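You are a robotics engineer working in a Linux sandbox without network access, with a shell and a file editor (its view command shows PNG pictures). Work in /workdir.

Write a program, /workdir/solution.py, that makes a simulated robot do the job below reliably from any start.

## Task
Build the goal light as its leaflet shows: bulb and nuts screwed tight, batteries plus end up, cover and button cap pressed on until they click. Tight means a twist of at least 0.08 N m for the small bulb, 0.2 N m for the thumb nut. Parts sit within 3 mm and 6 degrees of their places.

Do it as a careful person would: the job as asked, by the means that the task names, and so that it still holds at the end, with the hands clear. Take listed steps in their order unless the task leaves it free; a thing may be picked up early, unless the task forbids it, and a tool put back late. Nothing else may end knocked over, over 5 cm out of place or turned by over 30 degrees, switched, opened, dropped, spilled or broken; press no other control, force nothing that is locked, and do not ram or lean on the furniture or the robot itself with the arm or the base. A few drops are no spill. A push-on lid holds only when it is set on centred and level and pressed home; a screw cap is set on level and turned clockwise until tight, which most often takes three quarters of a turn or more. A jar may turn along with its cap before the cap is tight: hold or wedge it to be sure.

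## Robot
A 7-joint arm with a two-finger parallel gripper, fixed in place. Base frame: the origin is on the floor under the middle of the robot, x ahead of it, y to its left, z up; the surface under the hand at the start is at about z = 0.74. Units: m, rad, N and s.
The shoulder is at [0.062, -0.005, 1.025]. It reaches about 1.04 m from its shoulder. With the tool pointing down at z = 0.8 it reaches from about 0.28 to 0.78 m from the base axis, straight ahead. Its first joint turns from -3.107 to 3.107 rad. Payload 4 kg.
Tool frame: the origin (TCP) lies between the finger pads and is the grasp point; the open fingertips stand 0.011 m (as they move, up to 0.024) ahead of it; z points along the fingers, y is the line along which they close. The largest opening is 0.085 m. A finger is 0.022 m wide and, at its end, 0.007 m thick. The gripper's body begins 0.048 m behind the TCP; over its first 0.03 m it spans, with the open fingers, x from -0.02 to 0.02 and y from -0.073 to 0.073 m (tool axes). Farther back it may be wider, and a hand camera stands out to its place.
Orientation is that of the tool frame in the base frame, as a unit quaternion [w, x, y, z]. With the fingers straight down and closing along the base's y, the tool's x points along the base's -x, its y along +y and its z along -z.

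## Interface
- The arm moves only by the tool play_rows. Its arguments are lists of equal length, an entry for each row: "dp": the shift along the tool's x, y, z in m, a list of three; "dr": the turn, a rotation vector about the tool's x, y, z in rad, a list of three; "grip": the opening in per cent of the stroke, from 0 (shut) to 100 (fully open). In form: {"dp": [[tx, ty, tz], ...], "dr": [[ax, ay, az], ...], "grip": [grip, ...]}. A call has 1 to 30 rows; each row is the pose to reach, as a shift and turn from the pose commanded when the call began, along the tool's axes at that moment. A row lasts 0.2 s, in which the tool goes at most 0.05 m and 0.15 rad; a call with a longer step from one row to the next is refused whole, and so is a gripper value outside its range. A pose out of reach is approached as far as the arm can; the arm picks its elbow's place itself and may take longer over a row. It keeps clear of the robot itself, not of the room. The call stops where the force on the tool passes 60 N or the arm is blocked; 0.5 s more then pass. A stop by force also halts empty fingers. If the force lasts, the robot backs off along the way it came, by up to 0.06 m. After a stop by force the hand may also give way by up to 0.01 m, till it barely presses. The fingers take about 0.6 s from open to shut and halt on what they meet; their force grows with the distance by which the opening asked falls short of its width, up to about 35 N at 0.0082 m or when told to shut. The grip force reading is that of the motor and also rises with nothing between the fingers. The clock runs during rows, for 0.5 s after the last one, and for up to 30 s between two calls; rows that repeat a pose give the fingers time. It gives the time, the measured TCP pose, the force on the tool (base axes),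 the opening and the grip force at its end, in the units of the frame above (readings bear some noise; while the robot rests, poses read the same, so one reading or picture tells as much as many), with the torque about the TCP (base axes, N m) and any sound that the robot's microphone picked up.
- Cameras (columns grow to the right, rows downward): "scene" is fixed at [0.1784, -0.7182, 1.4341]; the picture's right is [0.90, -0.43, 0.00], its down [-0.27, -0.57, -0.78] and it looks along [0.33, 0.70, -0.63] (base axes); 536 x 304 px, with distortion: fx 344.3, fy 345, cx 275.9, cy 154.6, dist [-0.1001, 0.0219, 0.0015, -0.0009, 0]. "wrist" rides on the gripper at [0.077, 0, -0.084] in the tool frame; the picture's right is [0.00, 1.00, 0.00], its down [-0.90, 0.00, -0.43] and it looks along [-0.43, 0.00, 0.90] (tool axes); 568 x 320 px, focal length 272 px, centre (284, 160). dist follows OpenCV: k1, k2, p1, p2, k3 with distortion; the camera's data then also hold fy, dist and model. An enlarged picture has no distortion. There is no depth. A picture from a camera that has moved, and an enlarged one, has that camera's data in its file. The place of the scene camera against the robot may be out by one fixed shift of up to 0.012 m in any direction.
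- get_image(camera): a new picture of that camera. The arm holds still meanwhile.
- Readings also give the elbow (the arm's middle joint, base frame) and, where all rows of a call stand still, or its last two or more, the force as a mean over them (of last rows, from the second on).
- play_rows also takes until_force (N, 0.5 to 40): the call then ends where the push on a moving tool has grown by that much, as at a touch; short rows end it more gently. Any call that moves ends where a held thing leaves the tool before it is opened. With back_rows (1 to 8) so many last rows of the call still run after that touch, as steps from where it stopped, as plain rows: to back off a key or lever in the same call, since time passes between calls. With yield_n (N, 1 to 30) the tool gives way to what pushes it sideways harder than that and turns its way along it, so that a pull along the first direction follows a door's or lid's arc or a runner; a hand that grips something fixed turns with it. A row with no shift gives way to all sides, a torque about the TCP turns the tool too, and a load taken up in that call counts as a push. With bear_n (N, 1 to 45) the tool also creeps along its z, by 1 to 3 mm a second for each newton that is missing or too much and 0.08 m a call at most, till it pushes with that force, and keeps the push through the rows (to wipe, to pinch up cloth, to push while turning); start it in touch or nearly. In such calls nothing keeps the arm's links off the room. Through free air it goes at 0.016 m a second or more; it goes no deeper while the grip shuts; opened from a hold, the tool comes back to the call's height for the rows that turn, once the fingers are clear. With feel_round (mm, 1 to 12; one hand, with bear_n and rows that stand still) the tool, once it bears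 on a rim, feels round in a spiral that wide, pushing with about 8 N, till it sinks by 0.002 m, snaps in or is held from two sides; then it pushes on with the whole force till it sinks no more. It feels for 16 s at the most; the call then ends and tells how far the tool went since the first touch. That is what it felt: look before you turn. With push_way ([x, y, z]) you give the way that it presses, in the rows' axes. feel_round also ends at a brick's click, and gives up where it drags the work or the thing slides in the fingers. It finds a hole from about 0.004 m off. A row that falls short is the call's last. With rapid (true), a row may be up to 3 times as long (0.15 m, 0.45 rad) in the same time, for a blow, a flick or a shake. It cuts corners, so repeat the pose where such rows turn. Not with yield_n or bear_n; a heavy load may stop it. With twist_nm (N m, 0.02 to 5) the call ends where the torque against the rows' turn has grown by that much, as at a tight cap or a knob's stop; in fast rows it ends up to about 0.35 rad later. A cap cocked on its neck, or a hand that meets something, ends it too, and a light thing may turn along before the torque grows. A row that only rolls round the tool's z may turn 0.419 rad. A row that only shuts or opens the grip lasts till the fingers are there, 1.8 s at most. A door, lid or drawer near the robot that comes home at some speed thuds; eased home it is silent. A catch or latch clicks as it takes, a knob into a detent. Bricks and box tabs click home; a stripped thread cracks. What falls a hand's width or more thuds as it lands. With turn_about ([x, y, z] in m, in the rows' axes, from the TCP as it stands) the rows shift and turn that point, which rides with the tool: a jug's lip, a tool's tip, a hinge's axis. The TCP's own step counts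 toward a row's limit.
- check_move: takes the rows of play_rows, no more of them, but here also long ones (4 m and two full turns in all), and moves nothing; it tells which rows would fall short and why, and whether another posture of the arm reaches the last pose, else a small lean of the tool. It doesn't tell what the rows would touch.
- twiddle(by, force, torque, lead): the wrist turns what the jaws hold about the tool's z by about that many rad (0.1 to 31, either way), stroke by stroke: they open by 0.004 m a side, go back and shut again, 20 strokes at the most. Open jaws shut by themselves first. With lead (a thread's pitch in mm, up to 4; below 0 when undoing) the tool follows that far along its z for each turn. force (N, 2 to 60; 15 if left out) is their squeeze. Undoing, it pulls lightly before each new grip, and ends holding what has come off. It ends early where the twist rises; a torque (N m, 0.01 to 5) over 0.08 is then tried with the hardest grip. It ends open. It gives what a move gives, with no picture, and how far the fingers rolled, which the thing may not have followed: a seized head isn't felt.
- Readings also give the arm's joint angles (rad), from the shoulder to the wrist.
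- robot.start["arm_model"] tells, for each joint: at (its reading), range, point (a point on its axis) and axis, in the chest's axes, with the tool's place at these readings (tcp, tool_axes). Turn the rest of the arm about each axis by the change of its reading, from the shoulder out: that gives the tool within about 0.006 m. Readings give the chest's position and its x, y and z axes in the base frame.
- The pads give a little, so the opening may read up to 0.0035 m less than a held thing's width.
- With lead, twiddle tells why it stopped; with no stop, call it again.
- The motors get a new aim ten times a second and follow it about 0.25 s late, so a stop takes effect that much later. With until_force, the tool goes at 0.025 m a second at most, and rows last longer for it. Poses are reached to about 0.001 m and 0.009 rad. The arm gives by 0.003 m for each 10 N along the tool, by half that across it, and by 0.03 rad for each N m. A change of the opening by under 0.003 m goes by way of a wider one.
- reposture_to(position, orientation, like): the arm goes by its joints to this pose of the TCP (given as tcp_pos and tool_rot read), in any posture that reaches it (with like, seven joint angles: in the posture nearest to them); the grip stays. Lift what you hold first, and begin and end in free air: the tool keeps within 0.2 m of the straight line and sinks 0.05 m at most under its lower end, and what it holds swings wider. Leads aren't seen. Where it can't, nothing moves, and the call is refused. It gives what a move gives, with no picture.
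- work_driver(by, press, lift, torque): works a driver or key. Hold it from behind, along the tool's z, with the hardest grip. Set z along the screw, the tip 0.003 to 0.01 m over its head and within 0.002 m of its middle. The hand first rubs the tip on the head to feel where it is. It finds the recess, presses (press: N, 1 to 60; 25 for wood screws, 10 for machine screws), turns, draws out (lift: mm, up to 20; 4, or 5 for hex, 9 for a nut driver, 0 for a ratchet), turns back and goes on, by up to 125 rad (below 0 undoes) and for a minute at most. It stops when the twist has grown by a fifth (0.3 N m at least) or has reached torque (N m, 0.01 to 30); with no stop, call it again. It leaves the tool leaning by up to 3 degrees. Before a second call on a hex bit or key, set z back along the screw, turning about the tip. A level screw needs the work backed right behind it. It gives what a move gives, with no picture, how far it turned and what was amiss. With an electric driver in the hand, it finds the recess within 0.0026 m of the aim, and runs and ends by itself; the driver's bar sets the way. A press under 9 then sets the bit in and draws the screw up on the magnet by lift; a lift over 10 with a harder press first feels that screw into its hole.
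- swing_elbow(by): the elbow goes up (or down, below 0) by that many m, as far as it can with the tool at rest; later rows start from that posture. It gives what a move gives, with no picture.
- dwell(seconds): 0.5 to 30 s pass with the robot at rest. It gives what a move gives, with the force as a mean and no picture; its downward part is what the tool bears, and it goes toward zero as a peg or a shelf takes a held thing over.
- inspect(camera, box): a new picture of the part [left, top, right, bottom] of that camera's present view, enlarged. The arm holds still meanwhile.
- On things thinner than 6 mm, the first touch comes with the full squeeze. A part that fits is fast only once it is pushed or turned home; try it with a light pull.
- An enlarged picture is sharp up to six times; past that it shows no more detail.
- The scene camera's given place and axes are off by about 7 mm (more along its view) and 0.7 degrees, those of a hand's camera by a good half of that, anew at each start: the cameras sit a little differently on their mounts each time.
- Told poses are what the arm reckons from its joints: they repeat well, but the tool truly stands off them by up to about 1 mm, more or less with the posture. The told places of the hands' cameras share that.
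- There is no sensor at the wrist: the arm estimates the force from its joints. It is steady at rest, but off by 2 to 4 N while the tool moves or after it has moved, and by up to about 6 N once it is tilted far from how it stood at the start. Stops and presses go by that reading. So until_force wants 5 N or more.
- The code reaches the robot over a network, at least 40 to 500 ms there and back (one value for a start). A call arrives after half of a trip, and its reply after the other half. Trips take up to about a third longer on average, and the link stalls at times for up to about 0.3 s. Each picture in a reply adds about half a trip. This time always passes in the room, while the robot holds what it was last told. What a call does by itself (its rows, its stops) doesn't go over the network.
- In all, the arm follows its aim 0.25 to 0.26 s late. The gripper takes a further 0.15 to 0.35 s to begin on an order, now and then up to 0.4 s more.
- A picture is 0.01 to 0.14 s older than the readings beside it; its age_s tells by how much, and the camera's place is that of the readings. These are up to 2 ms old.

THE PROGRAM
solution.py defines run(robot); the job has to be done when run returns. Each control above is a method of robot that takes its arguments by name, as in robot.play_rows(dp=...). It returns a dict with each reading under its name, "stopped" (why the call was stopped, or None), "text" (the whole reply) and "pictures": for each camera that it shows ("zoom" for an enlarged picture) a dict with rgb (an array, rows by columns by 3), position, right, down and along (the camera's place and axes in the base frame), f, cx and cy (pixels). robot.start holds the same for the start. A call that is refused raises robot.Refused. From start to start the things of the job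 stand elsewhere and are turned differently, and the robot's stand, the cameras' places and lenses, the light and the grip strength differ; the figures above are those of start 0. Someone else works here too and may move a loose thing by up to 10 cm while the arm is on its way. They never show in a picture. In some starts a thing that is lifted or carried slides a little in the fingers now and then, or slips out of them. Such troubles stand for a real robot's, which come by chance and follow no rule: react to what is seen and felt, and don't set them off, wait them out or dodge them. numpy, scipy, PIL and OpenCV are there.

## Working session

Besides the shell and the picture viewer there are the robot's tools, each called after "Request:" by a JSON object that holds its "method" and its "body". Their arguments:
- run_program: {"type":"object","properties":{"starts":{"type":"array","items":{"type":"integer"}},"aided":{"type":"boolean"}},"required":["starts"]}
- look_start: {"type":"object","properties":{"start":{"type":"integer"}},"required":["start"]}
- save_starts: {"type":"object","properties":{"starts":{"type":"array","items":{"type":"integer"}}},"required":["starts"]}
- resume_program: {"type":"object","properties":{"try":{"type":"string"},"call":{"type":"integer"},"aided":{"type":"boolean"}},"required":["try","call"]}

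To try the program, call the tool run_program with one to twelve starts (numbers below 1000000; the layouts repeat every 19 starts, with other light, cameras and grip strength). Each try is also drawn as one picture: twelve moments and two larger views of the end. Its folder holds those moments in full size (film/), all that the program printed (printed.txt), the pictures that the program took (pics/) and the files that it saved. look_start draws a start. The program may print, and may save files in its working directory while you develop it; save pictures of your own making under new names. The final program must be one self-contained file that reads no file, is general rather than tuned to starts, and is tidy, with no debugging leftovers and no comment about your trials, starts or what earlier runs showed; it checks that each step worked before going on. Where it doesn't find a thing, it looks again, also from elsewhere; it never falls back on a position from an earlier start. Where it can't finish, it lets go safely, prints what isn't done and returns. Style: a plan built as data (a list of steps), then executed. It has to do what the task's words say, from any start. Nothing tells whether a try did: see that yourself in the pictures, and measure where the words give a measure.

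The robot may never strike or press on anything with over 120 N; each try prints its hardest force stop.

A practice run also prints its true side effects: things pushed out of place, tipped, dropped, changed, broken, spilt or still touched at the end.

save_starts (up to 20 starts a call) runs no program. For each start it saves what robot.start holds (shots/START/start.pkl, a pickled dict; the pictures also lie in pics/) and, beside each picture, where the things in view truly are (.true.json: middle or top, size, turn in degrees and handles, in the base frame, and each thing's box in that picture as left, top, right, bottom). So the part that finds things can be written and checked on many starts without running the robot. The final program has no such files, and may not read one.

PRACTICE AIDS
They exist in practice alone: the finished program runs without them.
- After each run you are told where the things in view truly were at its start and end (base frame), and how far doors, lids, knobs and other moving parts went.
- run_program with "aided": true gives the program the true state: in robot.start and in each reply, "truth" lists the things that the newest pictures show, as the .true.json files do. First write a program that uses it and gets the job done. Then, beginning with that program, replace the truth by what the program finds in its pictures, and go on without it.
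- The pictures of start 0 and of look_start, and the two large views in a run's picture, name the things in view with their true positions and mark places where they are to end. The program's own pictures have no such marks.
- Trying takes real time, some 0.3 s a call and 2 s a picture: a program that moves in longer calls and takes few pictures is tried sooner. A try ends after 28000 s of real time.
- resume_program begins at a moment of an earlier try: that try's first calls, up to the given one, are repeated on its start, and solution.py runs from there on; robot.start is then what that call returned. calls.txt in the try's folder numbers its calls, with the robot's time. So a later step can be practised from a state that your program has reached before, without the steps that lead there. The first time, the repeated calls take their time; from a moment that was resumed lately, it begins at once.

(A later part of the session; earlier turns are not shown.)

```bash
cd /workdir; cat src/e_bench.py
```

```text
# ---------------------------------------------------------------- the table

CELL = 3.0
GRID = np.stack(np.meshgrid(np.arange(270, 1020, CELL), np.arange(-660, 840, CELL), indexing="ij"), -1)
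ON_TABLE = (4, 4, 0, 0, 0, 0.1)
SURE = 1.0     # the merit from which a thing counts as found
LIKELY = 0.75  # the merit from which the hand keeps clear of it


def level(height):
    return np.dstack([GRID, np.full(GRID.shape[:2], TABLE + height)])


def layers(views, colour, height):
    """For each view, the colour of the grid's cells at this height and whether it shows them."""
    pixels = [view.project(level(height)) for view in views]
    return (np.array([view.sample(view.colour(colour), p) for view, p in zip(views, pixels)]),
            np.array([view.sample(view.clear, p) > 0.99 for view, p in zip(views, pixels)]))


def chart(views, colour, height):
    shares, shown = layers(views, colour, height)
    return ((shares * shown).sum(0) / np.maximum(shown.sum(0), 1)).astype(np.float32)


def opened(mask):
    return cv2.morphologyEx(mask.astype(np.uint8), cv2.MORPH_OPEN, np.ones((3, 3)))


def patches(views, kind, height):
    """For each cell, how much of this kind's colour shows at this height."""
    return np.minimum(chart(views, kind.colour, height), chart(views, "foreign", height))


def find_base(views, parts):
    """The base, from the largest purple patch and then from its edges."""
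    purple = opened(chart(views, BASE.colour, PLATE) > 0.4)
    patches = cv2.findContours(purple, cv2.RETR_EXTERNAL, cv2.CHAIN_APPROX_NONE)[0]
    if patches:
        columns, rows = max(patches, key=cv2.contourArea)[:, 0].T
        corners = cv2.boxPoints(cv2.minAreaRect(GRID[rows, columns].astype(np.float32)))
        x, y = min(corners[1] - corners[0], corners[2] - corners[1], key=norm)
        middle = BASE_SHAPE.middle * (1, 1, 0)
        poses = [pose((*corners.mean(0), TABLE), turn(0, 0, atan2(y, x) + half + off)) @ pose(-middle)
                 for half in (0, pi) for off in (-0.06, -0.03, 0, 0.03, 0.06)]
        base = search(views, Thing(BASE, poses[0], parts, sure=True), poses, 24, step=3)
        if fit(views, base, ON_TABLE, reach=4) > 0.25:
            return base
    raise Mishap("the base is not to be seen")


def calibrate(views, base):
    """Corrects the camera's mount and the base's place from views of the base from three sides."""
    places = np.hstack([search([view], base, [base.pose], 22).pose[:2, 3] for view in views])
    rows = np.vstack([np.hstack([np.eye(2), -view.tool[:2, :2]]) for view in views])
    x, y, forward, sideways = np.linalg.lstsq(rows, places, rcond=None)[0]
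    base.pose[:2, 3] = x, y
    views[0].camera.mount = views[0].camera.mount @ pose(CAMERA[:3, :3].T @ (forward, sideways, 0))
    return [fit(views, base, (10, 10, 0, 0, 0, 0.05), reach=reach, mount=(4, 4, 4, 0.01, 0.01, 0.01))
            for reach in (6, 4, 2.5)][-1]


def likelihood(views, kind):
    """For each cell, how much the colours round it are those of this kind standing there."""
    total = 0
    for colour, height, inner, outer, weight in kind.cues:
        ticks = np.arange(-(outer // CELL), outer // CELL + 1) * CELL
        distance = np.hypot(ticks, ticks[:, None])
        ring = ((distance >= inner) & (distance <= outer)).astype(np.float32)
        total = total + weight * cv2.filter2D(chart(views, colour, height), -1, ring / ring.sum())
    return total


def peaks(values, count):
    """The places and values of the highest local maxima."""
    tops = np.argwhere((values >= cv2.dilate(values, np.ones((9, 9)))) & (values > 0.1))
    best = sorted(map(tuple, tops), key=lambda cell: -values[cell])[:count]
    return [(GRID[cell], values[cell]) for cell in best]


def resting(kind, place, headings, fall=(0, 0)):
    """The poses, one for each heading, of a thing that rests with its middle over the place."""
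    thing = Thing(kind, pose(axes=turn(0, fall[0], 0) @ turn(0, 0, fall[1])))
    frame = shifted(thing.pose, (*-thing.middle[:2], -thing.floor))
    return [pose(place, turn(0, 0, angle)) @ frame for angle in headings]


def postures(kind, place):
    """Batches of poses over the place: one for each way to rest and each half circle."""
    for fall in (UPRIGHT, *kind.falls):
        span = 2 * pi if 0 < fall[0] < pi else kind.period or 0.01
        headings = np.arange(0, span, min(0.16, 8 / kind.shape.size))
        for batch in np.array_split(headings, ceil(span / pi)):
            yield resting(kind, place, batch, fall)


def leaning(views, thing, others):
    """The thing tipped and shifted freely, step by step, for as long as it fits the pictures better."""
    for step in (3, 3, 3, 3, 2, 2, 1.5):
        angle = 2 * step / thing.shape.size
        swings = np.vstack([np.zeros(3), np.eye(3), -np.eye(3)])
        poses = [turned(thing.pose, turn(*angle * swing), thing.middle) for swing in swings]
        thing = search(views, thing, poses, 2 * step, others, np.eye(3), step)
        thing = search(views, thing, twists(thing, 25 / thing.shape.radius), 0, others, step=step)
    fit(views, thing, (3, 3, 3, 0.1, 0.1, 0.1), others)
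    return thing.at(raised(thing.pose, max(TABLE - thing.floor, 0)))


def measure(views, thing, others, span, turns=0):
    """Corrects the place and heading of a thing at rest; returns its edges' support."""
    turning = bool(thing.kind.period or abs(thing.pose[2, 2]) < 0.7)
    reach = norm(thing.corners[:, :2] - thing.middle[:2], axis=1).max()
    angles = 2.5 / reach * np.arange(-turns * turning, turns * turning + 1)
    poses = [turned(thing.pose, turn(0, 0, angle), thing.middle) for angle in angles]
    thing.pose = search(views, thing, poses, span, others, step=1.5).pose
    return fit(views, thing, (4, 4, 0, 0, 0, 0.1 * turning), others, reach=3)


def likelier(plain, other, margin):
    """Of two accounts, each a thing and its support, the plain one unless the other is clearly better."""
    return other if other[1] > plain[1] + margin else plain


def follow_base(view, base, others):
    """The base as a picture shows it, and its support; it may have been nudged."""
    seen = base.at(base.pose), search([view], base, [base.pose], 4.5, others, step=1.5)
    return likelier(*[(thing, fit([view], thing, (3, 3, 0, 0, 0, 0.01), others)) for thing in seen], 0.04)


def twists(thing, reach):
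    """The thing's pose, turned in small steps up to this far either way about its own axis."""
    step = 1.5 / thing.shape.radius
    count = int(min(reach, thing.kind.period / 2) / step)
    return [thing.pose @ pose(axes=turn(0, 0, k * step)) for k in range(-count, count + 1)]


def follow_load(view, held, others, lifted=True, swing=0.3):
    """The part in the hand as a picture shows it, and its support.

    The closing fingers may push it aside; once it is lifted it may slide down, twist or swing.
    """
    closing = view.tool[:3, 1]
    axes = np.column_stack([np.cross(closing, -UP), closing, -UP])
    span, ways, freedom = (4, axes[:, 2:], (0.2, 0.4, 2)) if lifted else (2, axes[:, :2], (1.5, 1, 0.2))
    slid = search([view], held, twists(held, held.kind.twist), span, others, ways, step=1)
    slid_edges = fit([view], slid, (*freedom, 0.005, 0.005, 0.02), others, axes, reach=1.2)

    pinch = apply(view.tool, (0, 0, fingertip(view.opening) - PINCH))
    span, step = (9, 1.5) if swing < 0.5 else (18, 3)
    poses = [raised(turned(held.pose, turn(*closing * angle), pinch), -span / 2)
             for angle in np.arange(-swing, swing + 0.01, 0.04 * step)]
    swung = search([view], held, poses, span, others, axes[:, ::2], step)
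    swung = search([view], swung, twists(swung, held.kind.twist), 3, others, axes[:, ::2], 1.5)
    swung_edges = fit([view], swung, (3, 1, 3, 0.01, 0.1, 0.03), others, axes, reach=step)
    rel = lambda t: np.r_[axes.T @ (t.pose - held.pose)[:3, 3], 100 * (axes.T @ rotvec(t.pose @ inv(held.pose)))[1:]].round(1)  #D
    note("   load", slid_edges, rel(slid), "|", swung_edges, rel(swung), view.opening, "SWUNG" * int(swung_edges > slid_edges + 0.12), things=[slid, swung])  #D
    return likelier((slid, slid_edges), (swung, swung_edges * (swung.distance(pinch) < 6)), 0.12)


def find_in_seat(view, step, base):
    """The step's part as a picture shows it in its seat or askew on it, if it is there."""
    poses = [base.pose @ step.seat(height) for height in np.arange(step.home, step.rim + 1, 1.5)]
    part, others, turning = Thing(step.kind, poses[0]), [base], 0.08 * bool(step.kind.period)
    inside = search([view], part, poses, 0, others, step=1.5)
    inside = search([view], inside, twists(inside, pi), 0, others, step=1.5)
    edges = fit([view], inside, (0.6, 0.6, 3, 0.03, 0.03, turning), others)
    askew = search([view], part, poses[1::2], 9, others, step=1.5)
    askew_edges = fit([view], askew, (3, 3, 3, 0.15, 0.15, 2 * turning), others, reach=4)
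    possible = askew.floor > TABLE + step.home - 2
    rel = lambda t: np.r_[(inv(poses[0]) @ t.pose)[:3, 3], 100 * rotvec(inv(poses[0]) @ t.pose)].round(1)  #D
    note("   seat", edges, rel(inside), "|", askew_edges, rel(askew), tint([view], inside, others), things=[inside, askew])  #D
    part, edges = likelier((inside, edges), (askew, askew_edges * possible), 0.15)
    return part if edges > 0.4 and tint([view], part, others) > 0.15 else None


class Bench:
    """What is known of the things on the table."""

    def __init__(self):
        self.base = None
        self.loose = []
        self.leads = []          # things that may be there
        self.mistaken = []       # things that a closer look did not bear out
        self.clutter = np.empty((0, 3))
        self.area = None         # the part of the table that the kit was spread over
        self.backdrop = []       # the first views of the table, with the kit left out

    def things(self, but=None):
        return [thing for thing in (self.base, *self.loose) if thing and thing is not but]

    def obstacles(self, but=None):
        """Points on everything, or on everything that rises above the floor of this one thing."""
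        points = np.vstack([self.clutter] + [thing.hull for thing in self.things(but)])
        return points[points[:, 2] > but.floor + 1] if but else points

    def of_kind(self, kind):
        return [thing for thing in (*self.base.parts, *self.loose) if thing.kind is kind]

    def missing(self, kind):
        """How many of this kind are not known for sure."""
        return kind.count - sum(thing.sure for thing in self.of_kind(kind))

    def recognise(self, views):
        """Finds the loose things of the kit, and charts whatever else stands on the table.

        At first they all stand upright; one that later shows up in a new place is only a lead.
        """
        known, self.loose, first = [thing for thing in self.loose if thing.sure], [], not self.backdrop
        near = 1 - 0.6 * ramp(norm(GRID - self.base.middle[:2], axis=2), 400, 520)
        self.accept([self.judge(views, thing.kind, [thing.pose], 3) for thing in known], sure=True)
        self.leads = list(self.standing(views, near))
        self.accept(self.leads * first, sure=True)
        self.leads += [] if first else self.fallen(views, near)
        self.accept(self.leads, sure=False)
        note("   found", *[f"{t.kind.name[-5:]}:{t.merit:.2f}" + "?" * (not t.sure) + f"L{slant(t.pose):.1f}" * int(slant(t.pose) > 0.5) + "P" * int(t.floor > 750) for t in self.loose], things=self.things())  #D
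        if first:
            self.backdrop = [view.without(self.loose) for view in views]
            self.area = cv2.convexHull(np.float32([thing.middle[:2] for thing in self.things()]))[:, 0]
        self.chart_clutter(views)

    def standing(self, views, near):
        """Candidates for missing things that stand on the table."""
        ground = near * (cv2.blur(chart(views, "foreign", 10), (51, 51)) < 0.7)
        ground *= self.base.distance(level(10)) > 8
        for kind in filter(self.missing, LOOSE_KINDS):
            for place, cue in peaks(likelihood(views, kind) * ground, kind.count + 5):
                poses = resting(kind, (*place, TABLE), np.arange(0, kind.period or 0.1, 0.13))
                thing = self.judge(views, kind, poses, 12, cue)
                yield thing
                if thing.merit > 1.15:
                    ground *= thing.distance(level(10)) > 3

    def fallen(self, views, near):
        """Candidates for missing parts, lying any way up, where their colour has newly appeared."""
        fitted = [part.carried(self.base.pose) for part in self.base.parts]
        rest, outside = [view.without(self.loose + fitted) for view in views], self.base.distance(level(10))
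        for kind in filter(self.missing, LOOSE_KINDS):
            size = int(max(kind.shape.height, 24) / CELL)
            for floor, region in ((0, outside > -5), (PLATE, outside < 10)):
                before = cv2.dilate(patches(self.backdrop, kind, floor + 15), np.ones((5, 5)))
                new = np.maximum(patches(rest, kind, floor + 15) - before, 0)
                blobs = cv2.blur(new, (size, size)) - 1.5 * cv2.blur(new, (2 * size, 2 * size))
                for place, cue in peaks(3 * blobs * near * region, 3):
                    for poses in postures(kind, (*place, TABLE + floor)):
                        yield self.judge(views, kind, poses, 21, 2 * cue)

    def judge(self, views, kind, poses, span, cue=1.0):
        """The thing that fits best near these poses, with its merit."""
        thing, others = Thing(kind, poses[0]), self.things()
        views = [view for view in views if view.shows(thing.hull).mean() > 0.3]
        thing = search(views, thing, poses, span, others, step=3)
        measure(views, thing, others, span=0)
        return self.rate(views, thing, cue)

    def rate(self, views, thing, cue=1.0):
        """The thing with the merit of its edges, its colour and its place."""
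        others = self.things()
        edges, colour = support(views, thing, others)[0], tint(views, thing, others)
        looks = edges + 0.4 * ramp(colour, 0.03, 0.35) + 0.1 * (colour - 0.7) + 0.2 * min(cue, 1)
        doubts = sum(wrong.kind is thing.kind and apart(wrong, thing) < 20 for wrong in self.mistaken)
        remote = ramp(apart(thing, self.base), 420, 600)
        clash = any(thing.overlaps(other) for other in others)
        return replace(thing, merit=looks - 0.15 * doubts - 0.2 * remote - clash)

    def accept(self, candidates, sure):
        for thing in sorted(candidates, key=lambda thing: -thing.merit):
            alone = not any(other.distance(thing.middle) < 3 or thing.overlaps(other) for other in self.loose)
            wanted = thing.kind.count > len(self.of_kind(thing.kind))
            if thing.merit > (SURE if sure else LIKELY) and alone and wanted:
                self.loose.append(replace(thing, sure=sure))

    def identify(self, views, lead):
        """Makes out from close views whether the part is near the lead, and how it rests or leans."""
        kind, place = lead.kind, lead.middle[:2]
        self.leads = [other for other in self.leads if other.kind is not kind or apart(other, lead) > 25]
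        self.loose = [other for other in self.loose
                      if other.sure or (other.kind is not kind and apart(other, lead) > 25)]
        floors = {0, round(lead.floor - TABLE), PLATE * (self.base.distance(lead.middle) < 10)}
        span = 3 * round(5 + kind.shape.size / 9)
        rests = [self.judge(views, kind, poses, span)
                 for floor in floors for poses in postures(kind, (*place, TABLE + floor))]
        rests.sort(key=lambda thing: -thing.merit)
        leans = [self.rate(views, leaning(views, thing, self.things())) for thing in (lead, *rests[:4])]

        def evidence(thing):
            points = sum(len(view.contour(thing, self.things())[0]) for view in views)
            return points * (thing.merit + 0.08 * (thing in rests) - 0.85)

        thing = max(rests[:4] + leans, key=evidence)
        desc = lambda t: f"{t.merit:.2f}/s{slant(t.pose):.2f}/z{t.floor - TABLE:.0f}"  #D
        note("   identify", kind.name, thing.middle, *map(desc, rests[:4]), "|", *map(desc, leans), things=[thing, lead])  #D
        if thing.merit > SURE:
            self.loose.append(replace(thing, sure=True))
            self.clutter = self.clutter[thing.distance(self.clutter * (1, 1, 0) + UP * thing.middle[2]) > 12]
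        else:
            self.mistaken.append(lead)

    def chart_clutter(self, views):
        """Carves out the space through which some view sees the table; the rest may be filled."""
        filled = (chart(views, "foreign", 10) > 0.6) & (GRID[..., 0] > self.area[:, 0].min() - 50)
        for thing in self.things():
            filled &= thing.distance(level(10)) > 12
        filled, tops = opened(filled) > 0, level(0)
        for height in range(10, 280, 20):
            shares, shown = layers(views, "foreign", height)
            filled &= opened(filled & ~(shown & (shares < 0.3)).any(0)) > 0
            tops[filled, 2] = TABLE + height + 15
        tops = tops[::3, ::3].reshape(-1, 3)
        self.clutter = tops[tops[:, 2] > TABLE]

    def unchanged(self, view, near):
        """Whether the loose things near this point that the picture shows are still in their places."""
        nudges = 2.0 * np.array(list(product((-1, 0, 1), (-1, 0, 1), (0,))))
        return all(support([view], thing, self.things(thing), 1.0, nudges).max() > 0.2
                   for thing in self.loose if thing.distance(near) < 130
                   and view.in_sight(thing.corners + 3 * UP, self.things(thing)).all())
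```

```bash
cd /workdir; cat src/g_builder.py
```

```text
# ---------------------------------------------------------------- the work

STATIONS = ((510, 100, 0.12), (510, -180, 0.12), (720, -160, 0.44),
            (720, 110, 0.44), (720, 380, 0.44), (510, 380, 0.12))
HOME = pose((520, 60, 1050), hand_axes(pi))
NUDGES = ((0, 0), (0, 0), (1, 0), (-1, 0), (0, 1), (0, -1), (2, 0), (-2, 0))


@dataclass(frozen=True)
class Screw:
    pitch: float
    swing: float     # the hand turns this far to either side, which keeps it clear of other parts
    strokes: int     # quick strokes with a light grip before the tightening
    tight: float     # N m that it has to withstand
    firm: float      # N m for the last stroke, as far as the fingers can give that


@dataclass(frozen=True)
class Step:
    """Heights are those of the part's underside above the table."""
    name: str
    kind: Kind
    at: tuple
    heading: float
    looks: tuple     # heights at which the part is lined up by eye
    rim: float       # where it lands if it misses
    entry: float     # how far it goes in by itself
    home: float
    screw: Screw = None
    click: bool = False
    covers: bool = False    # whether it goes over a part that only rests in its seat

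    def seat(self, height):
        swing = self.screw.swing if self.screw else 0
        return pose((*self.at, height), turn(0, 0, self.heading + swing))


class Builder:
    def __init__(self, robot):
        self.arm = Arm(robot)
        self.camera = Camera(self.arm)
        self.bench = Bench()
        self.load = None         # the part in the hand, in the tool frame
        self.surveys = 0
        self.calibrated = False
        self.unsure = True       # whether the table has to be looked over before going on
        self.begun = None        # the last step whose part was carried to its seat
        self.done = []

    @property
    def held(self):
        return self.load.carried(self.arm.pose)

    # ------------------------------------------------------------ getting about

    def travel(self, goal, opening=None):
        """Up, across and down again, just high enough to clear what stands in the way."""
        start, points = self.arm.aim, self.bench.obstacles()
        widest = max(self.arm.opening, opening or 0)
        bodies = hand(widest) + [self.load] * bool(self.load)
        for height in np.arange(max(start[2, 3], goal[2, 3]), 1125, 12):
            leave = within_reach(raised(start, height - start[2, 3]))
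            arrive = within_reach(backed(goal, height - goal[2, 3]))
            way = [leave] + path(leave, arrive, 20)
            if all(lowest(frame, bodies) > 25 and clearance([frame], widest, points, self.load) > 14
                   for frame in way):
                break
        self.arm.move(leave, pace=25)
        if not self.load:
            self.arm.raise_elbow()
        self.arm.move(arrive, goal, grip=opening)

    # ------------------------------------------------------------ looking

    def survey(self):
        """Looks over the whole table, each time from somewhat different places."""
        phase = 2.4 * self.surveys
        shift = min(self.surveys, 1) * np.array([20 * np.cos(phase), 35 * np.sin(phase)])
        self.surveys += 1
        views = []
        for x, y, lean in STATIONS:
            axes = hand_axes(pi, lean)
            eye = (*np.add((x, y), shift), TABLE + 430)
            station = within_reach(pose(eye - axes @ CAMERA[:3, 3], axes))
            if views:
                self.arm.raise_elbow()
                self.arm.move(station)
            else:
                self.travel(station, opening=0)
            views.append(self.camera.look())
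        if self.camera.wood is None:
            self.camera.wood = np.median([view.chroma()[0][20:180] for view in views], (0, 1, 2))
        self.bench.base = find_base(views, self.bench.base.parts if self.bench.base else ())
        if not self.calibrated:
            self.calibrate()
            for view in views:
                view.hide_fingers()
        self.bench.recognise(views)

    def calibrate(self):
        base, views = self.bench.base, []
        for yaw, high in ((1, 1), (0.5, 1), (0.5, 0), (1, 0), (1.5, 0), (1.5, 1)):
            station = pose((0, -60 * high, 94 + 140 * high), hand_axes(yaw * pi))
            self.arm.move(base.pose @ station, grip=STROKE)
            views.append(self.camera.look(base.corners if high else apply(base.pose, arc(55, PLATE)[:, :3])))
        self.calibrated = calibrate(views, base) > 0.7
        note("   calibrated", self.calibrated, base.pose[:2, 3], self.camera.mount[:3, 3])  #D
        _REC.log[0][1]["camera"] = self.camera.mount, self.camera.wood  #D
        if not self.calibrated:
            self.camera.mount = np.eye(4)
            raise Mishap("the views of the base do not agree")

    def confirm(self, thing, span, turns):
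        """Takes a close look at a loose thing, which corrects its place; returns by how much."""
        view, others = self.camera.look(thing.corners), self.bench.things(thing)
        expected = thing.at(thing.pose)
        edges = measure([view], thing, others, span, turns)
        note("   confirm", thing.kind.name, thing.pose[:2, 3], edges, norm(thing.corners - expected.corners, axis=1).max(), things=[thing])  #D
        if edges < 0.4:
            self.bench.mistaken.append(expected)
            self.bench.loose.remove(thing)
            raise Mishap(f"no {thing.kind.name} is where one was expected")
        return moved(thing, expected)

    def watch_base(self, step, part):
        """A picture of the seat and its part, which corrects the place of the base."""
        base = self.bench.base
        around = apply(base.pose, arc(42, PLATE, step.at)[:, :3])
        view = self.camera.look(np.vstack([part.corners, around]))
        seen, edges = follow_base(view, base, [part])
        note("   base", edges, (seen.pose @ step.seat(0) - base.pose @ step.seat(0))[:2, 3], 1e3 * heading(seen.pose), things=[seen])  #D
        if edges < 0.3:
            raise Mishap("the base is not where it was")
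        base.pose = seen.pose
        return view

    def watch_load(self, view, lifted=True):
        """Corrects the pose of the part in the hand."""
        part, edges = follow_load(view, self.held, self.bench.things(), lifted)
        if edges < 0.3:
            raise Mishap(f"the {part.kind.name} is not in the fingers as it should be")
        self.load.pose = inv(self.arm.pose) @ part.pose

    def find_load(self):
        """Finds the part in the hand, however far it has swung; returns by how much it has moved."""
        expected = self.held
        part, edges = follow_load(self.camera.look(), expected, self.bench.things(), swing=pi)
        if edges > 0.4:
            self.load.pose = inv(self.arm.pose) @ part.pose
        return moved(self.held, expected)

    def view_seat(self, step):
        """The part as it is seen in or on its seat, if it is there."""
        expected = Thing(step.kind, self.bench.base.pose @ step.seat(step.home))
        view = self.watch_base(step, expected)
        return find_in_seat(view, step, self.bench.base)

    def sits(self, step, part, highest):
        """Whether the part is centred, level and rightly turned in its seat, and low enough."""
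        off = inv(self.bench.base.pose @ step.seat(highest)) @ part.pose
        return norm(off[:2, 3]) < 2.5 and off[2, 3] < 2.2 and norm(rotvec(off)) < 0.075

    # ------------------------------------------------------------ taking and putting down

    def examine(self, lead):
        """Looks at a lead from close by and from several sides."""
        reach = lead.shape.size + 20
        around, views = lead.middle + Block(*[-reach, reach] * 3).corners * (1, 1, 0.5), []
        for frame in outlooks(lead, self.bench.obstacles()):
            self.travel(frame, STROKE)
            views.append(self.camera.look(around))
        self.bench.identify(views, lead)

    def find(self, kind):
        """The nearest loose part of this kind, once the best leads on any missing one are followed up."""
        bench = self.bench
        for _ in range(3):
            leads = [lead for lead in bench.leads if lead.kind is kind and lead.merit > 0.3]
            if leads and bench.missing(kind):
                self.examine(max(leads, key=lambda lead: lead.merit))
        choice = [thing for thing in bench.loose if thing.kind is kind and thing.sure]
        if not choice:
            raise Mishap(f"no {kind.name} is to be seen")
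        return min(choice, key=lambda thing: apart(thing, bench.base))

    def fetch(self, step):
        """Takes a part so that it can go onto its seat, by way of a free spot if need be."""
        for _ in range(6):
            thing = self.find(step.kind)
            in_the_way = self.bench.base.distance(thing.middle * (1, 1, 0) + TABLE * UP) < 0
            if step.covers and self.begun is step and not in_the_way:
                self.recheck()
            thing.sure = False
            grasp = self.approach(thing)
            self.take(thing, grasp)
            if grasp.direct and not (step.covers and in_the_way):
                return
            self.put_down()
        raise Mishap(f"the {step.kind.name} could not be stood within easy reach")

    def approach(self, thing):
        """Brings the open hand right over the thing, measuring it on the way; returns the grasp."""
        for _ in range(3):
            points = self.bench.obstacles(thing)
            grasp = seat_grasp(thing, points) or carrying_grasp(thing, points)
            if not grasp:
                raise Mishap(f"there is no way to take hold of the {thing.kind.name}")
            note("  take", thing.kind.name, "slant", slant(thing.pose), "tilt", norm(split(grasp.poses(thing)[0])[0]), "roll", roll(grasp.poses(thing)[0]), "w", grasp.grip.width, "open", grasp.opening, "back", grasp.back, "room", grasp.room, "leaves", grasp.leaves, "direct" * grasp.direct)  #D
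            self.travel(grasp.above(thing, 50, at_least=150), grasp.opening)
            if self.confirm(thing, span=9, turns=12) < 4:
                break
        if not self.bench.unchanged(self.camera.look(), thing.middle):
            raise Mishap("something has been moved")
        self.arm.move(grasp.above(thing, 14))
        self.confirm(thing, span=6, turns=2)
        self.arm.move(grasp.above(thing, 5))
        return grasp

    def take(self, thing, grasp):
        arm, (frame, hold) = self.arm, grasp.poses(thing)
        if arm.touch(frame, force=9, pace=5):
            raise Mishap(f"the fingers met something on their way to the {thing.kind.name}")
        arm.set_grip(grasp.grip.width - grasp.grip.squeeze)
        note("   closed", arm.opening, (arm.pose - frame)[:3, 3])  #D
        if not -4 < arm.opening - grasp.grip.width < 2 or norm((arm.pose - frame)[:3, 3]) > 3.5:
            arm.set_grip(grasp.opening)
            raise Mishap(f"the fingers did not close on the {thing.kind.name}")
        self.bench.loose.remove(thing)
        arm.sounds.clear()
        self.load = Thing(thing.kind, inv(arm.pose) @ frame @ hold)
        self.load.pose[1, 3] -= self.load.middle[1]
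        self.watch_load(self.camera.look(self.held.corners), lifted=False)

    def let_go(self, spare=9.0):
        part, self.load = self.held, None
        self.arm.set_grip(self.arm.opening + spare + 2)
        return part

    def put_down(self):
        """Rests the part in the hand on a free spot of the table."""
        for _ in range(3):
            frame, tipped = free_spot(self.bench, self.load, self.arm.opening + 12, self.arm.pose[:2, 3])
            self.travel(raised(frame, 30))
            if self.find_load() < 4:
                break
        spare = lowest(frame, fingers(self.arm.opening, -50)) - 1
        self.arm.touch(raised(frame, -np.clip(spare, 3, 20)), force=5, pace=2)
        part = self.let_go()
        note("  put down", part.pose[:3, 3], slant(part.pose), part.floor)  #D
        stands = slant(part.pose) < 0.1 and abs(part.floor - TABLE) < 3
        part = replace(at_rest(part, tipped), merit=np.inf, sure=stands)
        self.bench.loose.append(part)
        self.bench.leads += [] if stands else [part]

    def empty_hand(self):
        """Draws the hand up a little, and puts down whatever is still between the fingers."""
        lift = np.clip(TABLE + 190 - self.arm.aim[2, 3], 1, 60)
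        self.arm.move(within_reach(raised(self.arm.aim, lift)), pace=15)
        if abs(self.arm.joints[2]) > 1.6:
            self.arm.move(within_reach(raised(self.arm.aim, TABLE + 350 - self.arm.aim[2, 3])))
            self.arm.reposture(raised(HOME, 40))
        if self.arm.opening < self.arm.grip + 1.5:
            self.load = None
        if self.load:
            self.find_load()
            self.put_down()

    # ------------------------------------------------------------ fitting

    def over_seat(self, step, height, nudge=(0, 0)):
        """The hand pose that holds the part at this height over its seat."""
        return self.bench.base.pose @ step.seat(height) @ inv(self.load.pose) @ pose((*nudge, 0))

    def line_up(self, step, height, nudge=(0, 0)):
        self.watch_load(self.watch_base(step, self.held))
        goal = self.over_seat(step, height, nudge)
        if norm(split(goal)[0]) > 0.25 or not reachable(goal):
            raise Mishap(f"the {step.kind.name} has swung too far in the fingers")
        self.arm.settle(goal, self.load.pose[:3, 3])

    def insert(self, step):
        """Brings the part over its seat and lowers it till it is in."""
        self.begun = step
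        self.travel(self.over_seat(step, step.looks[0]))
        for height in step.looks[1:]:
            self.line_up(step, height)
        for nudge in NUDGES:
            self.line_up(step, step.rim + 2.5, nudge)
            height = np.inf
            while self.held.pose[2, 3] - TABLE < height - 0.4:
                height = self.held.pose[2, 3] - TABLE
                self.arm.touch(raised(self.arm.aim, step.entry - 1.5 - height), force=7)
                note("   down", self.held.pose[2, 3] - TABLE, (self.held.pose - self.bench.base.pose @ step.seat(0))[:2, 3], self.arm.sounds)  #D
                if self.held.pose[2, 3] - TABLE < step.entry + 1.5:
                    return self.held
            self.arm.move(raised(self.arm.aim, step.looks[-1] - height), pace=10)
        raise Mishap(f"the {step.kind.name} does not go in")

    def screw(self, step, part):
        """Runs the part down its thread in quick strokes, then tightens it."""
        arm, screw, grip = self.arm, step.screw, step.kind.grips[0]
        axis, sweep = part.pose[:3, 3], 2 * screw.swing
        if self.load:
            arm.move(turned(arm.aim, turn(0, 0, -sweep), axis))
            self.let_go(spare=7)
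        height = (step.entry + step.home) / 2 + grip.tips + fingertip(grip.width)
        start = pose((*axis[:2], TABLE + height), hand_axes(heading(self.bench.base.pose @ step.seat(0))))
        wide, light = grip.width + 9, grip.width - 3
        arm.move(start, grip=wide)
        angles = np.linspace(0, sweep, ceil(sweep / 0.4) + 1)
        rows = [(angle, light) for angle in angles] + [(angle, wide) for angle in angles[::-1]]
        count = int(screw.strokes * ramp(axis[2] - TABLE, step.home, step.entry - 1))
        batch = 30 // len(rows)
        for done in range(1, count, batch):
            strokes = rows * min(batch, count - done)
            stopped = arm.play([arm.aim @ pose(axes=turn(0, 0, angle)) for angle, _ in strokes],
                               [opening for _, opening in strokes])
            if stopped:
                raise Mishap(f"the turning was cut short ({stopped})")

        def tighten(torque):
            arm.move(raised(start, (step.home - step.entry) / 2 + 0.5), grip=wide)
            stopped = arm.twiddle(by=sweep - 0.08, force=15, torque=torque, lead=screw.pitch)
            note("   twiddle", torque, stopped[:9], arm.sounds)  #D
            return "twist" in stopped

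        if not any(tighten(screw.tight) for _ in range(12)):
            raise Mishap(f"the {step.kind.name} does not come tight")
        tighten(screw.firm)

    def click(self, step, part):
        """Presses the part home, with the fingertips on its top if the grip is not enough."""
        arm = self.arm
        if self.load:
            if not arm.heard("snap"):
                arm.touch(raised(arm.aim, TABLE + step.home - 7 - part.pose[2, 3]), force=16, pace=0.8)
                note("   pressed", self.held.pose[2, 3] - TABLE, arm.sounds)  #D
            part = self.let_go()
        for force in (25, 40):
            if not arm.heard("snap"):
                above = pose(part.pose[:3, 3] + UP * (part.shape.height + fingertip(0) + 8), arm.aim[:3, :3])
                arm.move(above)
                arm.set_grip(0)
                arm.touch(raised(above, -32), force=force, pace=1.0)
                note("   pressed on top", arm.pose[2, 3] - fingertip(0) - part.shape.height - TABLE, arm.sounds)  #D
        if not arm.heard("snap"):
            raise Mishap(f"the {step.kind.name} does not click")

    def viewpoint(self, step, axes):
        """A hand pose right over the seat, with the fingertips clear of the part in it."""
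        top = step.seat(step.home + step.kind.shape.height + 45)
        return within_reach(pose((self.bench.base.pose @ top)[:3, 3], axes))

    def left_in_seat(self, step):
        """After a mishap: the part if it is in its seat; if not, it may yet lie on top of it."""
        bench, grip = self.bench, step.kind.grips[0]
        axes = (bench.base.pose @ step.seat(0))[:3, :3] @ hand_axes(grip.yaw)
        self.travel(self.viewpoint(step, axes), min(grip.width + 18, STROKE))
        part = self.view_seat(step)
        if part and self.sits(step, part, step.entry):
            bench.loose = [thing for thing in bench.loose if thing.sure or apart(thing, part) > 25]
            return part
        on_top = Thing(step.kind, bench.base.pose @ step.seat(step.rim), merit=0.5)
        bench.leads.append(replace(part, merit=LIKELY) if part else on_top)
        return None

    def record(self, done):
        self.done = done
        self.bench.base.parts = tuple(Thing(step.kind, step.seat(step.home), sure=True) for step in done)

    def recheck(self):
        """Makes sure that a mishap with the next part has not knocked the last one out of its place."""
        *earlier, self.begun = done = self.done
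        self.record(earlier)
        if not self.left_in_seat(self.begun):
            raise Mishap(f"the {self.begun.kind.name} is no longer in its place")
        self.record(done)

    def install(self, step):
        part = None
        if self.unsure:
            self.empty_hand()
            self.survey()
            if self.begun is step and self.bench.missing(step.kind):
                part = self.left_in_seat(step)
        self.unsure = True
        if not part:
            self.fetch(step)
            part = self.insert(step)
        try:
            if step.screw:
                self.screw(step, part)
            elif step.click:
                self.click(step, part)
        finally:
            if self.load:
                self.let_go()
        self.arm.move(self.viewpoint(step, self.arm.aim[:3, :3]), pace=25)
        part = self.view_seat(step)
        if not (part and self.sits(step, part, step.home)):
            raise Mishap(f"the {step.kind.name} does not sit in its place")
        self.record([*self.done, step])
        self.unsure = False

    def withdraw(self):
        self.empty_hand()
        self.travel(HOME)
```

```bash
cd /workdir; cat src/f_grasps.py src/h_plan.py; cat src/d_vision.py
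```

```text
# ---------------------------------------------------------------- ways to take hold

LEANS = np.arange(-31, 32) * 0.1


@dataclass
class Grasp:
    grip: Grip
    spin: float              # the turn about the part's own axis, which leaves it looking the same
    lean: float              # of the hand against the part, about the closing line
    back: float = 0.0        # how much less deep than usual
    opening: float = STROKE
    room: float = 0.0        # between the hand and other things
    leaves: float = 0.0      # the slant in which the part can be set down again
    direct: bool = False     # whether the part can go straight onto its seat

    def poses(self, thing):
        """The pose of the hand, and of the part in it."""
        grip, part = self.grip, thing.pose @ pose(axes=turn(0, 0, self.spin))
        tips = fingers(grip.width, -50)
        axes = turn(pi / 2 * grip.lengthwise, 0, 0) @ hand_axes(grip.yaw, self.lean)
        hold = pose((0, 0, grip.tips + PINCH), axes) @ pose((0, 0, PINCH - fingertip(grip.width) - self.back))
        if abs(self.lean) < 1 and not grip.lengthwise:
            hold = raised(hold, max(0, 2 - lowest(hold, tips, 0)))
        frame = raised(part @ hold, max(0, 2 - lowest(part @ hold, tips, thing.floor)))
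        return frame, inv(frame) @ part

    def above(self, thing, gap, at_least=0):
        """The hand drawn back till its fingertips are this far over the thing."""
        frame = self.poses(thing)[0]
        height = max(thing.corners[:, 2].max() - TABLE + gap, -at_least * frame[2, 2])
        return within_reach(backed(frame, height - lowest(frame, fingers(self.opening, -50))))


def workable(frame, floor):
    """Whether the hand is upright enough for its housing to stay off the floor."""
    return frame[2, 2] < -np.cos(0.95) and lowest(frame, HOUSING, floor) > 8


def setting_down(load, leeway):
    """The hand pose over the origin that rests its load on the table, as upright as may be.

    With it come the slant in which the load will rest, and by how much it has to tip to get there.
    """
    kind = load.kind
    for tipped, spin in (UPRIGHT, *kind.falls):
        spins = spin + np.arange(0, 2 * pi - 0.01, kind.period or pi / 48)
        ups = np.column_stack(polar(-np.sin(tipped), -spins, np.cos(tipped) + 0 * spins))
        up = max(ups @ (DOWN @ load.pose[:3, :3]).T, key=lambda up: up[2])
        for short in np.linspace(0, leeway, 4):
            axis, angle = np.cross(up, UP), max(np.arccos(min(up[2], 1)) - short, 0)
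            if angle < 0.95:
                frame = over_origin(load, turn(*axis * angle / max(norm(axis), 1e-9)) @ DOWN)
                if workable(frame, TABLE):
                    return frame, tipped, short
    return over_origin(load, DOWN), slant(pose(axes=DOWN) @ load.pose), 1.0


def over_origin(load, axes):
    part = load.carried(pose(axes=axes))
    return pose((*-part.middle[:2], TABLE - part.floor), axes)


def grasps(thing, grips, leans, backs):
    """The grasps that come from above, with the fingers closing along a roughly level line."""
    for grip in grips:
        for spin in np.arange(0, 2 * pi - 0.01, 2 * pi if grip.lengthwise else thing.kind.period or pi / 24):
            axes = thing.pose[:3, :3] @ turn(0, 0, spin) @ turn(pi / 2 * grip.lengthwise, 0, 0)
            up = axes[2] @ turn(0, 0, grip.yaw)
            for lean, back in product(leans if abs(up[1]) < 0.45 else (), backs):
                if up @ (np.sin(lean), 0, np.cos(lean)) > 0.58:
                    yield Grasp(grip, spin, lean, back * grip.slack)


def costed(thing, candidates):
    """Those of the grasps that the arm reaches, each with its cost."""
    for grasp in candidates:
        frame, hold = grasp.poses(thing)
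        if reachable(frame) and reachable(raised(frame, 25)) and workable(frame, thing.floor):
            down, grasp.leaves, short = setting_down(Thing(thing.kind, hold), thing.kind.leeway)
            tilt = max(norm(split(frame)[0]), norm(split(down)[0]))
            folded = ramp(stretch(backed(frame, 100)), FOLDED + 80, FOLDED)
            awkward = 6 * tilt + 10 * abs(frame[2, 1]) + 15 * short + 0.7 * abs(roll(frame))
            yield 15 * grasp.leaves + 25 * folded + awkward + 4 * bool(grasp.back), grasp


def cramped(room):
    """The cost of having only this much room for the hand."""
    return np.interp(room, (-1, 3, 14), (60, 11, 0), left=np.inf)


def choose(thing, points, grips, leans, backs=(0,)):
    """The grasp that costs least and has the most room, if there is one that touches nothing else."""
    best, least, options = None, np.inf, costed(thing, grasps(thing, grips, leans, backs))
    for cost, grasp in sorted(options, key=lambda option: option[0]):
        if cost > least:
            break
        frame, width = grasp.poses(thing)[0], grasp.grip.width
        shut = clearance([frame], width, points)
        if cost + cramped(shut) >= least or clearance([frame], width + 4, thing.hull) < 0:
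            continue
        for spare, risk in ((18, 0), (9, 2), (5, 12)):
            opening = min(width + spare, STROKE)
            room = min(clearance([frame], opening, points), shut)
            if cost + risk + cramped(room) < least:
                best, least = replace(grasp, opening=opening, room=room), cost + risk + cramped(room)
    return best


def seat_grasp(thing, points):
    """The best grasp from which the part can go straight onto its seat, if there is a good one."""
    grasp = choose(thing, points, thing.kind.grips[:1], (0,)) if slant(thing.pose) < 0.2 else None
    return replace(grasp, direct=True) if grasp and grasp.room > 3 else None


def carrying_grasp(thing, points):
    """The best grasp to take the part to a better place, and to right it if it has toppled."""
    return choose(thing, points, thing.kind.grips, LEANS, (0, 1))


def promising(thing, points):
    """Whether the part can be taken onto its seat from here or, if it has toppled, be righted."""
    if slant(thing.pose) < 0.5:
        return bool(seat_grasp(thing, points))
    grasp = carrying_grasp(thing, points)
    return bool(grasp) and grasp.leaves < slant(thing.pose) - 0.4


def outlooks(thing, points):
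    """Hand poses from which the camera sees the thing closely, from up to three sides."""
    for side in (-2, 0, 2):
        for away, lean in product(thing.shape.size + np.array([120, 180, 240, 300]), (-0.3, 0)):
            axes = hand_axes(azimuth(thing.pose) + pi + side, lean)
            frame = within_reach(pose(thing.middle, axes) @ pose((0, 0, -away)), away)
            if reachable(frame) and stretch(frame) > FOLDED + 50 and clearance([frame], STROKE, points) > 30:
                yield frame
                break


def free_spots(bench, load, down, opening, near):
    """Poses in which the hand can set its load down on the table, the best places first."""
    points = bench.obstacles()
    places = [place for place in GRID[::6, ::6].reshape(-1, 2)
              if 400 < norm(place) < 690 and cv2.pointPolygonTest(bench.area, tuple(place), True) > -10
              and bench.base.distance(np.array([*place, TABLE + 10])) > 30]
    room = {tuple(place): norm(points[:, :2] - place, axis=1).min() for place in places}
    wanted = load.shape.radius + 50 + 50 * norm(split(down)[0])
    for place in sorted(room, key=lambda p: norm(near - p) / 10 - min(room[p], wanted))[:60]:
        frames = [pose((*place, 0), turn(0, 0, yaw)) @ down for yaw in np.arange(0, 2 * pi, pi / 8)]
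        for frame in sorted(frames, key=lambda frame: abs(roll(frame))):
            above = backed(frame, 60)
            if (reachable(frame) and reachable(above) and stretch(above) > FOLDED + 60
                    and clearance([frame], opening, points, load) > 12):
                yield frame


def at_rest(thing, tipped):
    """The thing as it settles on the table, in this slant, once it is let go."""
    axis = np.cross(UP, thing.pose[:3, 2])
    swing = axis / max(norm(axis), 1e-9) * (tipped - slant(thing.pose))
    thing = thing.at(turned(thing.pose, turn(*swing), thing.corners[thing.corners[:, 2].argmin()]))
    return thing.at(raised(thing.pose, TABLE - thing.floor))


def free_spot(bench, load, opening, near):
    """Where the hand best sets its load down to take it again, and the slant in which it will rest."""
    down, tipped, _ = setting_down(load, load.kind.leeway + 0.06)
    first = None
    for frame, _ in zip(free_spots(bench, load, down, opening, near), range(48)):
        if promising(at_rest(load.carried(frame), tipped), bench.obstacles()):
            return frame, tipped
        first = frame if first is None else first
    if first is None:
        raise Mishap("there is no free spot on the table")
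    return first, tipped
# ---------------------------------------------------------------- the plan

ATTEMPTS = 8
BULB_THREAD = Screw(pitch=3, swing=1.2, strokes=6, tight=0.11, firm=0.14)
NUT_THREAD = Screw(pitch=1, swing=0.49, strokes=40, tight=0.23, firm=0.33)
PLAN = [
    Step("screw in the bulb", BULB, (0, 0), pi, (70, 52), rim=44, entry=37, home=28.5, screw=BULB_THREAD),
    Step("set the reflector", REFLECTOR, (0, 0), -pi / 2, (90, 52), rim=44, entry=28, home=28),
    Step("set the lens", LENS, (0, 0), pi, (98, 44), rim=35, entry=28, home=28, covers=True),
    Step("set the guard", GUARD, (0, 0), pi / 2, (134, 48), rim=39.5, entry=28, home=28, covers=True),
    Step("screw on the first nut", NUT, STUDS[0], 1.5 * pi, (72, 49), rim=39.5, entry=38, home=31.5,
         screw=NUT_THREAD),
    Step("screw on the second nut", NUT, STUDS[1], 0.5 * pi, (72, 49), rim=39.5, entry=38, home=31.5,
         screw=NUT_THREAD),
    Step("put in the first battery", BATTERY, CELLS[0], pi / 2, (85, 66), rim=58, entry=30, home=30),
    Step("put in the second battery", BATTERY, CELLS[1], pi / 2, (95, 66), rim=58, entry=30, home=30),
    Step("press on the cover", COVER, HOLDER, pi / 2, (94, 66), rim=58, entry=50.5, home=48, click=True),
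    Step("press on the button cap", CAP, BUTTON, pi, (70, 50), rim=40.5, entry=36, home=32.5, click=True),
]


def run(robot):
    builder, mishaps = Builder(robot), Counter()

    def worked(name, action, *arguments):
        try:
            note("==", name)  #D
            action(*arguments)
            checkpoint(builder, PLAN[len(builder.done):])  #D
            return True
        except (Mishap, robot.Refused) as mishap:
            note("!!!!")  #D
            print(f"While trying to {name}: {mishap}.")
            mishaps[name] += 1
            return False

    worked("get ready", builder.arm.reposture, HOME)
    while len(builder.done) < len(PLAN) and max(mishaps.values(), default=0) < ATTEMPTS:
        step = PLAN[len(builder.done)]
        worked(step.name, builder.install, step)
    for _ in range(ATTEMPTS):
        if worked("withdraw", builder.withdraw):
            break
    for step in PLAN[len(builder.done):]:
        print(f"Not done: {step.name}.")
# ---------------------------------------------------------------- pictures

class Camera:
    """The hand camera, with the error of its mount and the table's colour as it sees it."""

    def __init__(self, arm):
        self.arm = arm
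        self.mount = np.eye(4)
        self.wood = None

    def look(self, points=None):
        """A picture, enlarged round the points if there are any."""
        if points is None:
            picture = self.arm.robot.get_image(camera="wrist")["pictures"]["wrist"]
        else:
            local = apply(inv(self.arm.pose @ CAMERA), points)
            pixels = FRAME / 2 + FOCAL * local[:, :2] / np.maximum(local[:, 2:], 20)
            low, high = np.clip([pixels.min(0) - 6, pixels.max(0) + 6], 0, FRAME)
            half = FRAME / 2 * np.clip(((high - low) / FRAME).max(), 0.2, 1)
            middle = np.clip((low + high) / 2, half, FRAME - half)
            box = np.rint([*(middle - half), *(middle + half)]).astype(int).tolist()
            picture = self.arm.robot.inspect(camera="wrist", box=box)["pictures"]["zoom"]
        return View(self, picture, self.arm.pose, self.arm.opening)


class View:
    def __init__(self, camera, picture, tool, opening):
        self.camera, self.tool, self.opening = camera, tool, opening
        self.focal, self.centre = picture["f"], np.array([picture["cx"], picture["cy"]]) - 0.5
        self.image = cv2.GaussianBlur(picture["rgb"].astype(np.float32), (0, 0), 0.8)
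        self.hide_fingers()

    def hide_fingers(self):
        self.fields, self.shares = {}, None
        self.clear = np.ones(self.image.shape[:2], np.float32)
        for block in fingers(self.opening, -52):
            self.hide(apply(self.tool, block.corners), 1.0)

    @property
    def pose(self):
        return self.tool @ CAMERA @ self.camera.mount

    def project(self, points):
        local = apply(inv(self.pose), points)
        return self.centre + self.focal * local[..., :2] / np.maximum(local[..., 2:], 5)

    def scale(self, point):
        """Pixels to the millimetre at this point."""
        return self.focal / max(apply(inv(self.pose), point)[2], 30)

    def hide(self, points, margin):
        """Leaves out the part of the picture that these points enclose."""
        hull = cv2.convexHull(np.rint(self.project(points)).astype(np.int32))
        cv2.fillConvexPoly(self.clear, hull, 0)
        cv2.polylines(self.clear, [hull], True, 0, 1 + int(2 * margin * self.scale(points.mean(0))))

    def without(self, things):
        """A copy of the view that leaves these things out."""
        view = copy(self)
        view.clear = self.clear.copy()
        for thing in things:
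            view.hide(thing.hull, 3)
        return view

    def sample(self, layer, pixels):
        pixels = pixels.astype(np.float32).reshape(-1, pixels.shape[-2], 2)
        return cv2.remap(layer, pixels, None, cv2.INTER_LINEAR)

    def shows(self, points):
        return self.sample(self.clear, self.project(np.atleast_2d(points)))[0] > 0.99

    def in_sight(self, points, bodies):
        seen = self.shows(points)
        rays = self.pose[:3, 3] - points[seen]
        rays /= norm(rays, axis=1, keepdims=True)
        trail = points[seen, None] + rays[:, None] * np.r_[0:30:1.5, 30:130:3][:, None]
        seen[seen] = ~np.any([body.holds(trail).any(1) for body in bodies], 0)
        return seen

    def contour(self, thing, others=()):
        """The points of a thing's edges that are in sight, their pixels and their normals there."""
        points, tangents = np.hsplit(thing.edges(self.pose[:3, 3]), 2)
        seen = self.in_sight(points, (thing, *others))
        pixels = self.project(points[seen])
        along = self.project(points[seen] + 0.1 * tangents[seen]) - pixels
        normals = along[:, ::-1] * (-1, 1) / np.maximum(norm(along, axis=1, keepdims=True), 1e-9)
        return points[seen], pixels, normals

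    def field(self, blur):
        """At each pixel the doubled direction of the edge there, of length 1 where it is clear."""
        blur = max(0.5, round(2 * blur) / 2)
        if blur not in self.fields:
            image = cv2.GaussianBlur(self.image, (0, 0), blur)
            gain = 2.5 * np.hypot(blur, 1.2) / 8 / (image.mean(2, keepdims=True) + 25)
            dx, dy = (gain * cv2.Sobel(image, -1, *order) for order in ((1, 0), (0, 1)))
            xx, yy, xy = (dx * dx).sum(2), (dy * dy).sum(2), (dx * dy).sum(2)
            field = np.dstack([xx - yy, 2 * xy]) / (xx + yy + 0.1 ** 2)[..., None]
            self.fields[blur] = (field * self.clear[..., None]).astype(np.float32)
        return self.fields[blur]

    def edge_offsets(self, pixels, normals, window):
        """How far along its normal the nearest strong edge lies from each pixel, and if one does."""
        steps = np.arange(-window - 1, window + 1.1, 0.5)
        across = pixels[:, None] + steps[:, None] * normals[:, None]
        tangents = normals[:, None, ::-1] * (-1, 1)
        profile = sum(self.sample(self.image, across + s * tangents) for s in (-1.5, 0, 1.5)) / 3
        slope = norm(profile[:, 2:] - profile[:, :-2], axis=2)
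        before, here, after, steps = slope[:, :-2], slope[:, 1:-1], slope[:, 2:], steps[2:-2]
        merit = here * ((here > before) & (here >= after)) * np.exp(-0.85 * (steps / window) ** 2)
        best = np.arange(len(pixels)), merit.argmax(1)
        bend = np.minimum(before[best] - 2 * here[best] + after[best], -1e-6)
        offsets = steps[best[1]] + np.clip(0.25 * (before[best] - after[best]) / bend, -0.5, 0.5)
        found = merit[best] > 1 + 0.012 * profile.mean((1, 2))
        return offsets, found & (self.sample(self.clear, pixels + offsets[:, None] * normals)[0] > 0.99)

    def chroma(self):
        level = np.log(self.image + 4)
        return level[..., :2] - level[..., 1:], level.mean(2)

    def colour(self, name):
        """How much each pixel is of this colour, from 0 to 1."""
        if self.shares is None:
            chroma, level = self.chroma()
            warm, gold = np.moveaxis(chroma, 2, 0)
            odd = ramp(norm(chroma - self.camera.wood, axis=2), 0.11, 0.22)
            table, weight = (cv2.blur((1.001 - odd) * layer, (121, 121)) for layer in (level, 1))
            light = level - table / weight
            grey, bright = ramp(norm(chroma, axis=2), 0.3, 0.15), ramp(light, 0.2, 0.35)
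            self.shares = dict(
                foreign=np.maximum(odd, bright), bright=bright, grey=grey,
                pale=grey * ramp(light, -0.6, -0.3), black=grey * ramp(light, -0.1, -0.3),
                red=ramp(warm, 0.6, 1.0), blue=ramp(warm + gold, -0.12, -0.35),
                yellow=ramp(gold, 0.42, 0.65) * (warm < 0.6),
                purple=ramp(gold, -0.15, -0.3) * ramp(warm, 0.1, 0.2))
        return self.shares[name].astype(np.float32)


def support(views, thing, others=(), grain=0.4, shifts=np.zeros((1, 3))):
    """For each shift of the thing, the share of its contour that the pictures bear out."""
    total, count = np.zeros(len(shifts)), 12
    for view in views:
        points, _, normals = view.contour(thing, others)
        if len(points):
            every = 1 + len(points) * len(shifts) // 100_000
            x, y = normals[::every].T
            field = view.field(grain * view.scale(thing.middle))
            found = view.sample(field, view.project(points[::every] + shifts[:, None]))
            total += (found[..., 0] @ (x * x - y * y) + found[..., 1] @ (2 * x * y)) * len(points) / len(x)
            count += len(points)
    return total / count


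def tint(views, thing, others=()):
    """How much of a thing's surface has the colour that it should have, in the best view."""
    points = apply(thing.pose, np.vstack([arc(*ring)[:, :3] for ring in thing.kind.painted]))
    best = 0.0
    for view in views:
        seen = points[view.in_sight(points, (thing, *others))]
        if len(seen):
            shares = view.sample(view.colour(thing.kind.colour), view.project(seen))
            best = max(best, shares.sum() / (len(seen) + 4))
    return best


def search(views, thing, poses, span, others=(), axes=np.eye(3)[:, :2], step=2.0):
    """The thing at the best of these poses, each shifted on a grid along these axes."""
    ticks = np.arange(-span, span + 0.1, step)
    shifts = np.array(list(product(ticks, repeat=axes.shape[1]))) @ axes.T
    scores = np.array([support(views, thing.at(frame), others, step / 2, shifts) for frame in poses])
    which, shift = np.unravel_index(scores.argmax(), scores.shape)
    return thing.at(shifted(poses[which], shifts[shift]))


def fit(views, thing, freedom, others=(), axes=np.eye(3), reach=2.5, mount=(0,) * 6):
    """Moves the thing till its edges meet those in the pictures, and returns their support.

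    `freedom` is how far it may be expected to lie off along and about the axes; `mount` is the
    same for the camera on the hand, which is then corrected as well.
    """
    spread, total = np.array([*freedom, *mount], float), np.zeros(12)
    for window in (reach, reach * 0.6, reach * 0.4, 0.8, 0.6, 0.5):
        rows, offsets, limits = [], [], []
        for view in views:
            points, pixels, normals = view.contour(thing, others)
            if len(points) == 0:
                continue
            width = max(1.5, window * view.scale(thing.middle))
            offset, found = view.edge_offsets(pixels, normals, width)
            local = apply(inv(view.pose), points)
            depthwise = -(normals * (pixels - view.centre)).sum(1)
            pull = np.column_stack([view.focal * normals, depthwise]) / local[:, 2:]
            push = pull @ view.pose[:3, :3].T
            rows.append(np.hstack([push @ axes, np.cross(points - thing.middle, push) @ axes,
                                   -pull, -np.cross(local, pull)])[found])
            offsets.append(offset[found])
            limits.append(np.full(found.sum(), max(0.5, width / 3)))
        if not rows:
            return 0.0
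        rows, offsets, limits = np.vstack(rows) * spread, np.hstack(offsets), np.hstack(limits)
        change = np.zeros(12)
        for _ in range(6):
            weighted = rows.T / (1 + ((offsets - rows @ change) / limits) ** 2) / 4
            change = np.linalg.solve(weighted @ rows + np.eye(12), weighted @ offsets - total)
        total += change
        shift, swing, mount_shift, mount_swing = (change * spread).reshape(4, 3)
        thing.pose = shifted(turned(thing.pose, turn(*axes @ swing), thing.middle), axes @ shift)
        views[0].camera.mount = views[0].camera.mount @ pose(mount_shift, turn(*mount_swing))
    return support(views, thing, others)[0]
```

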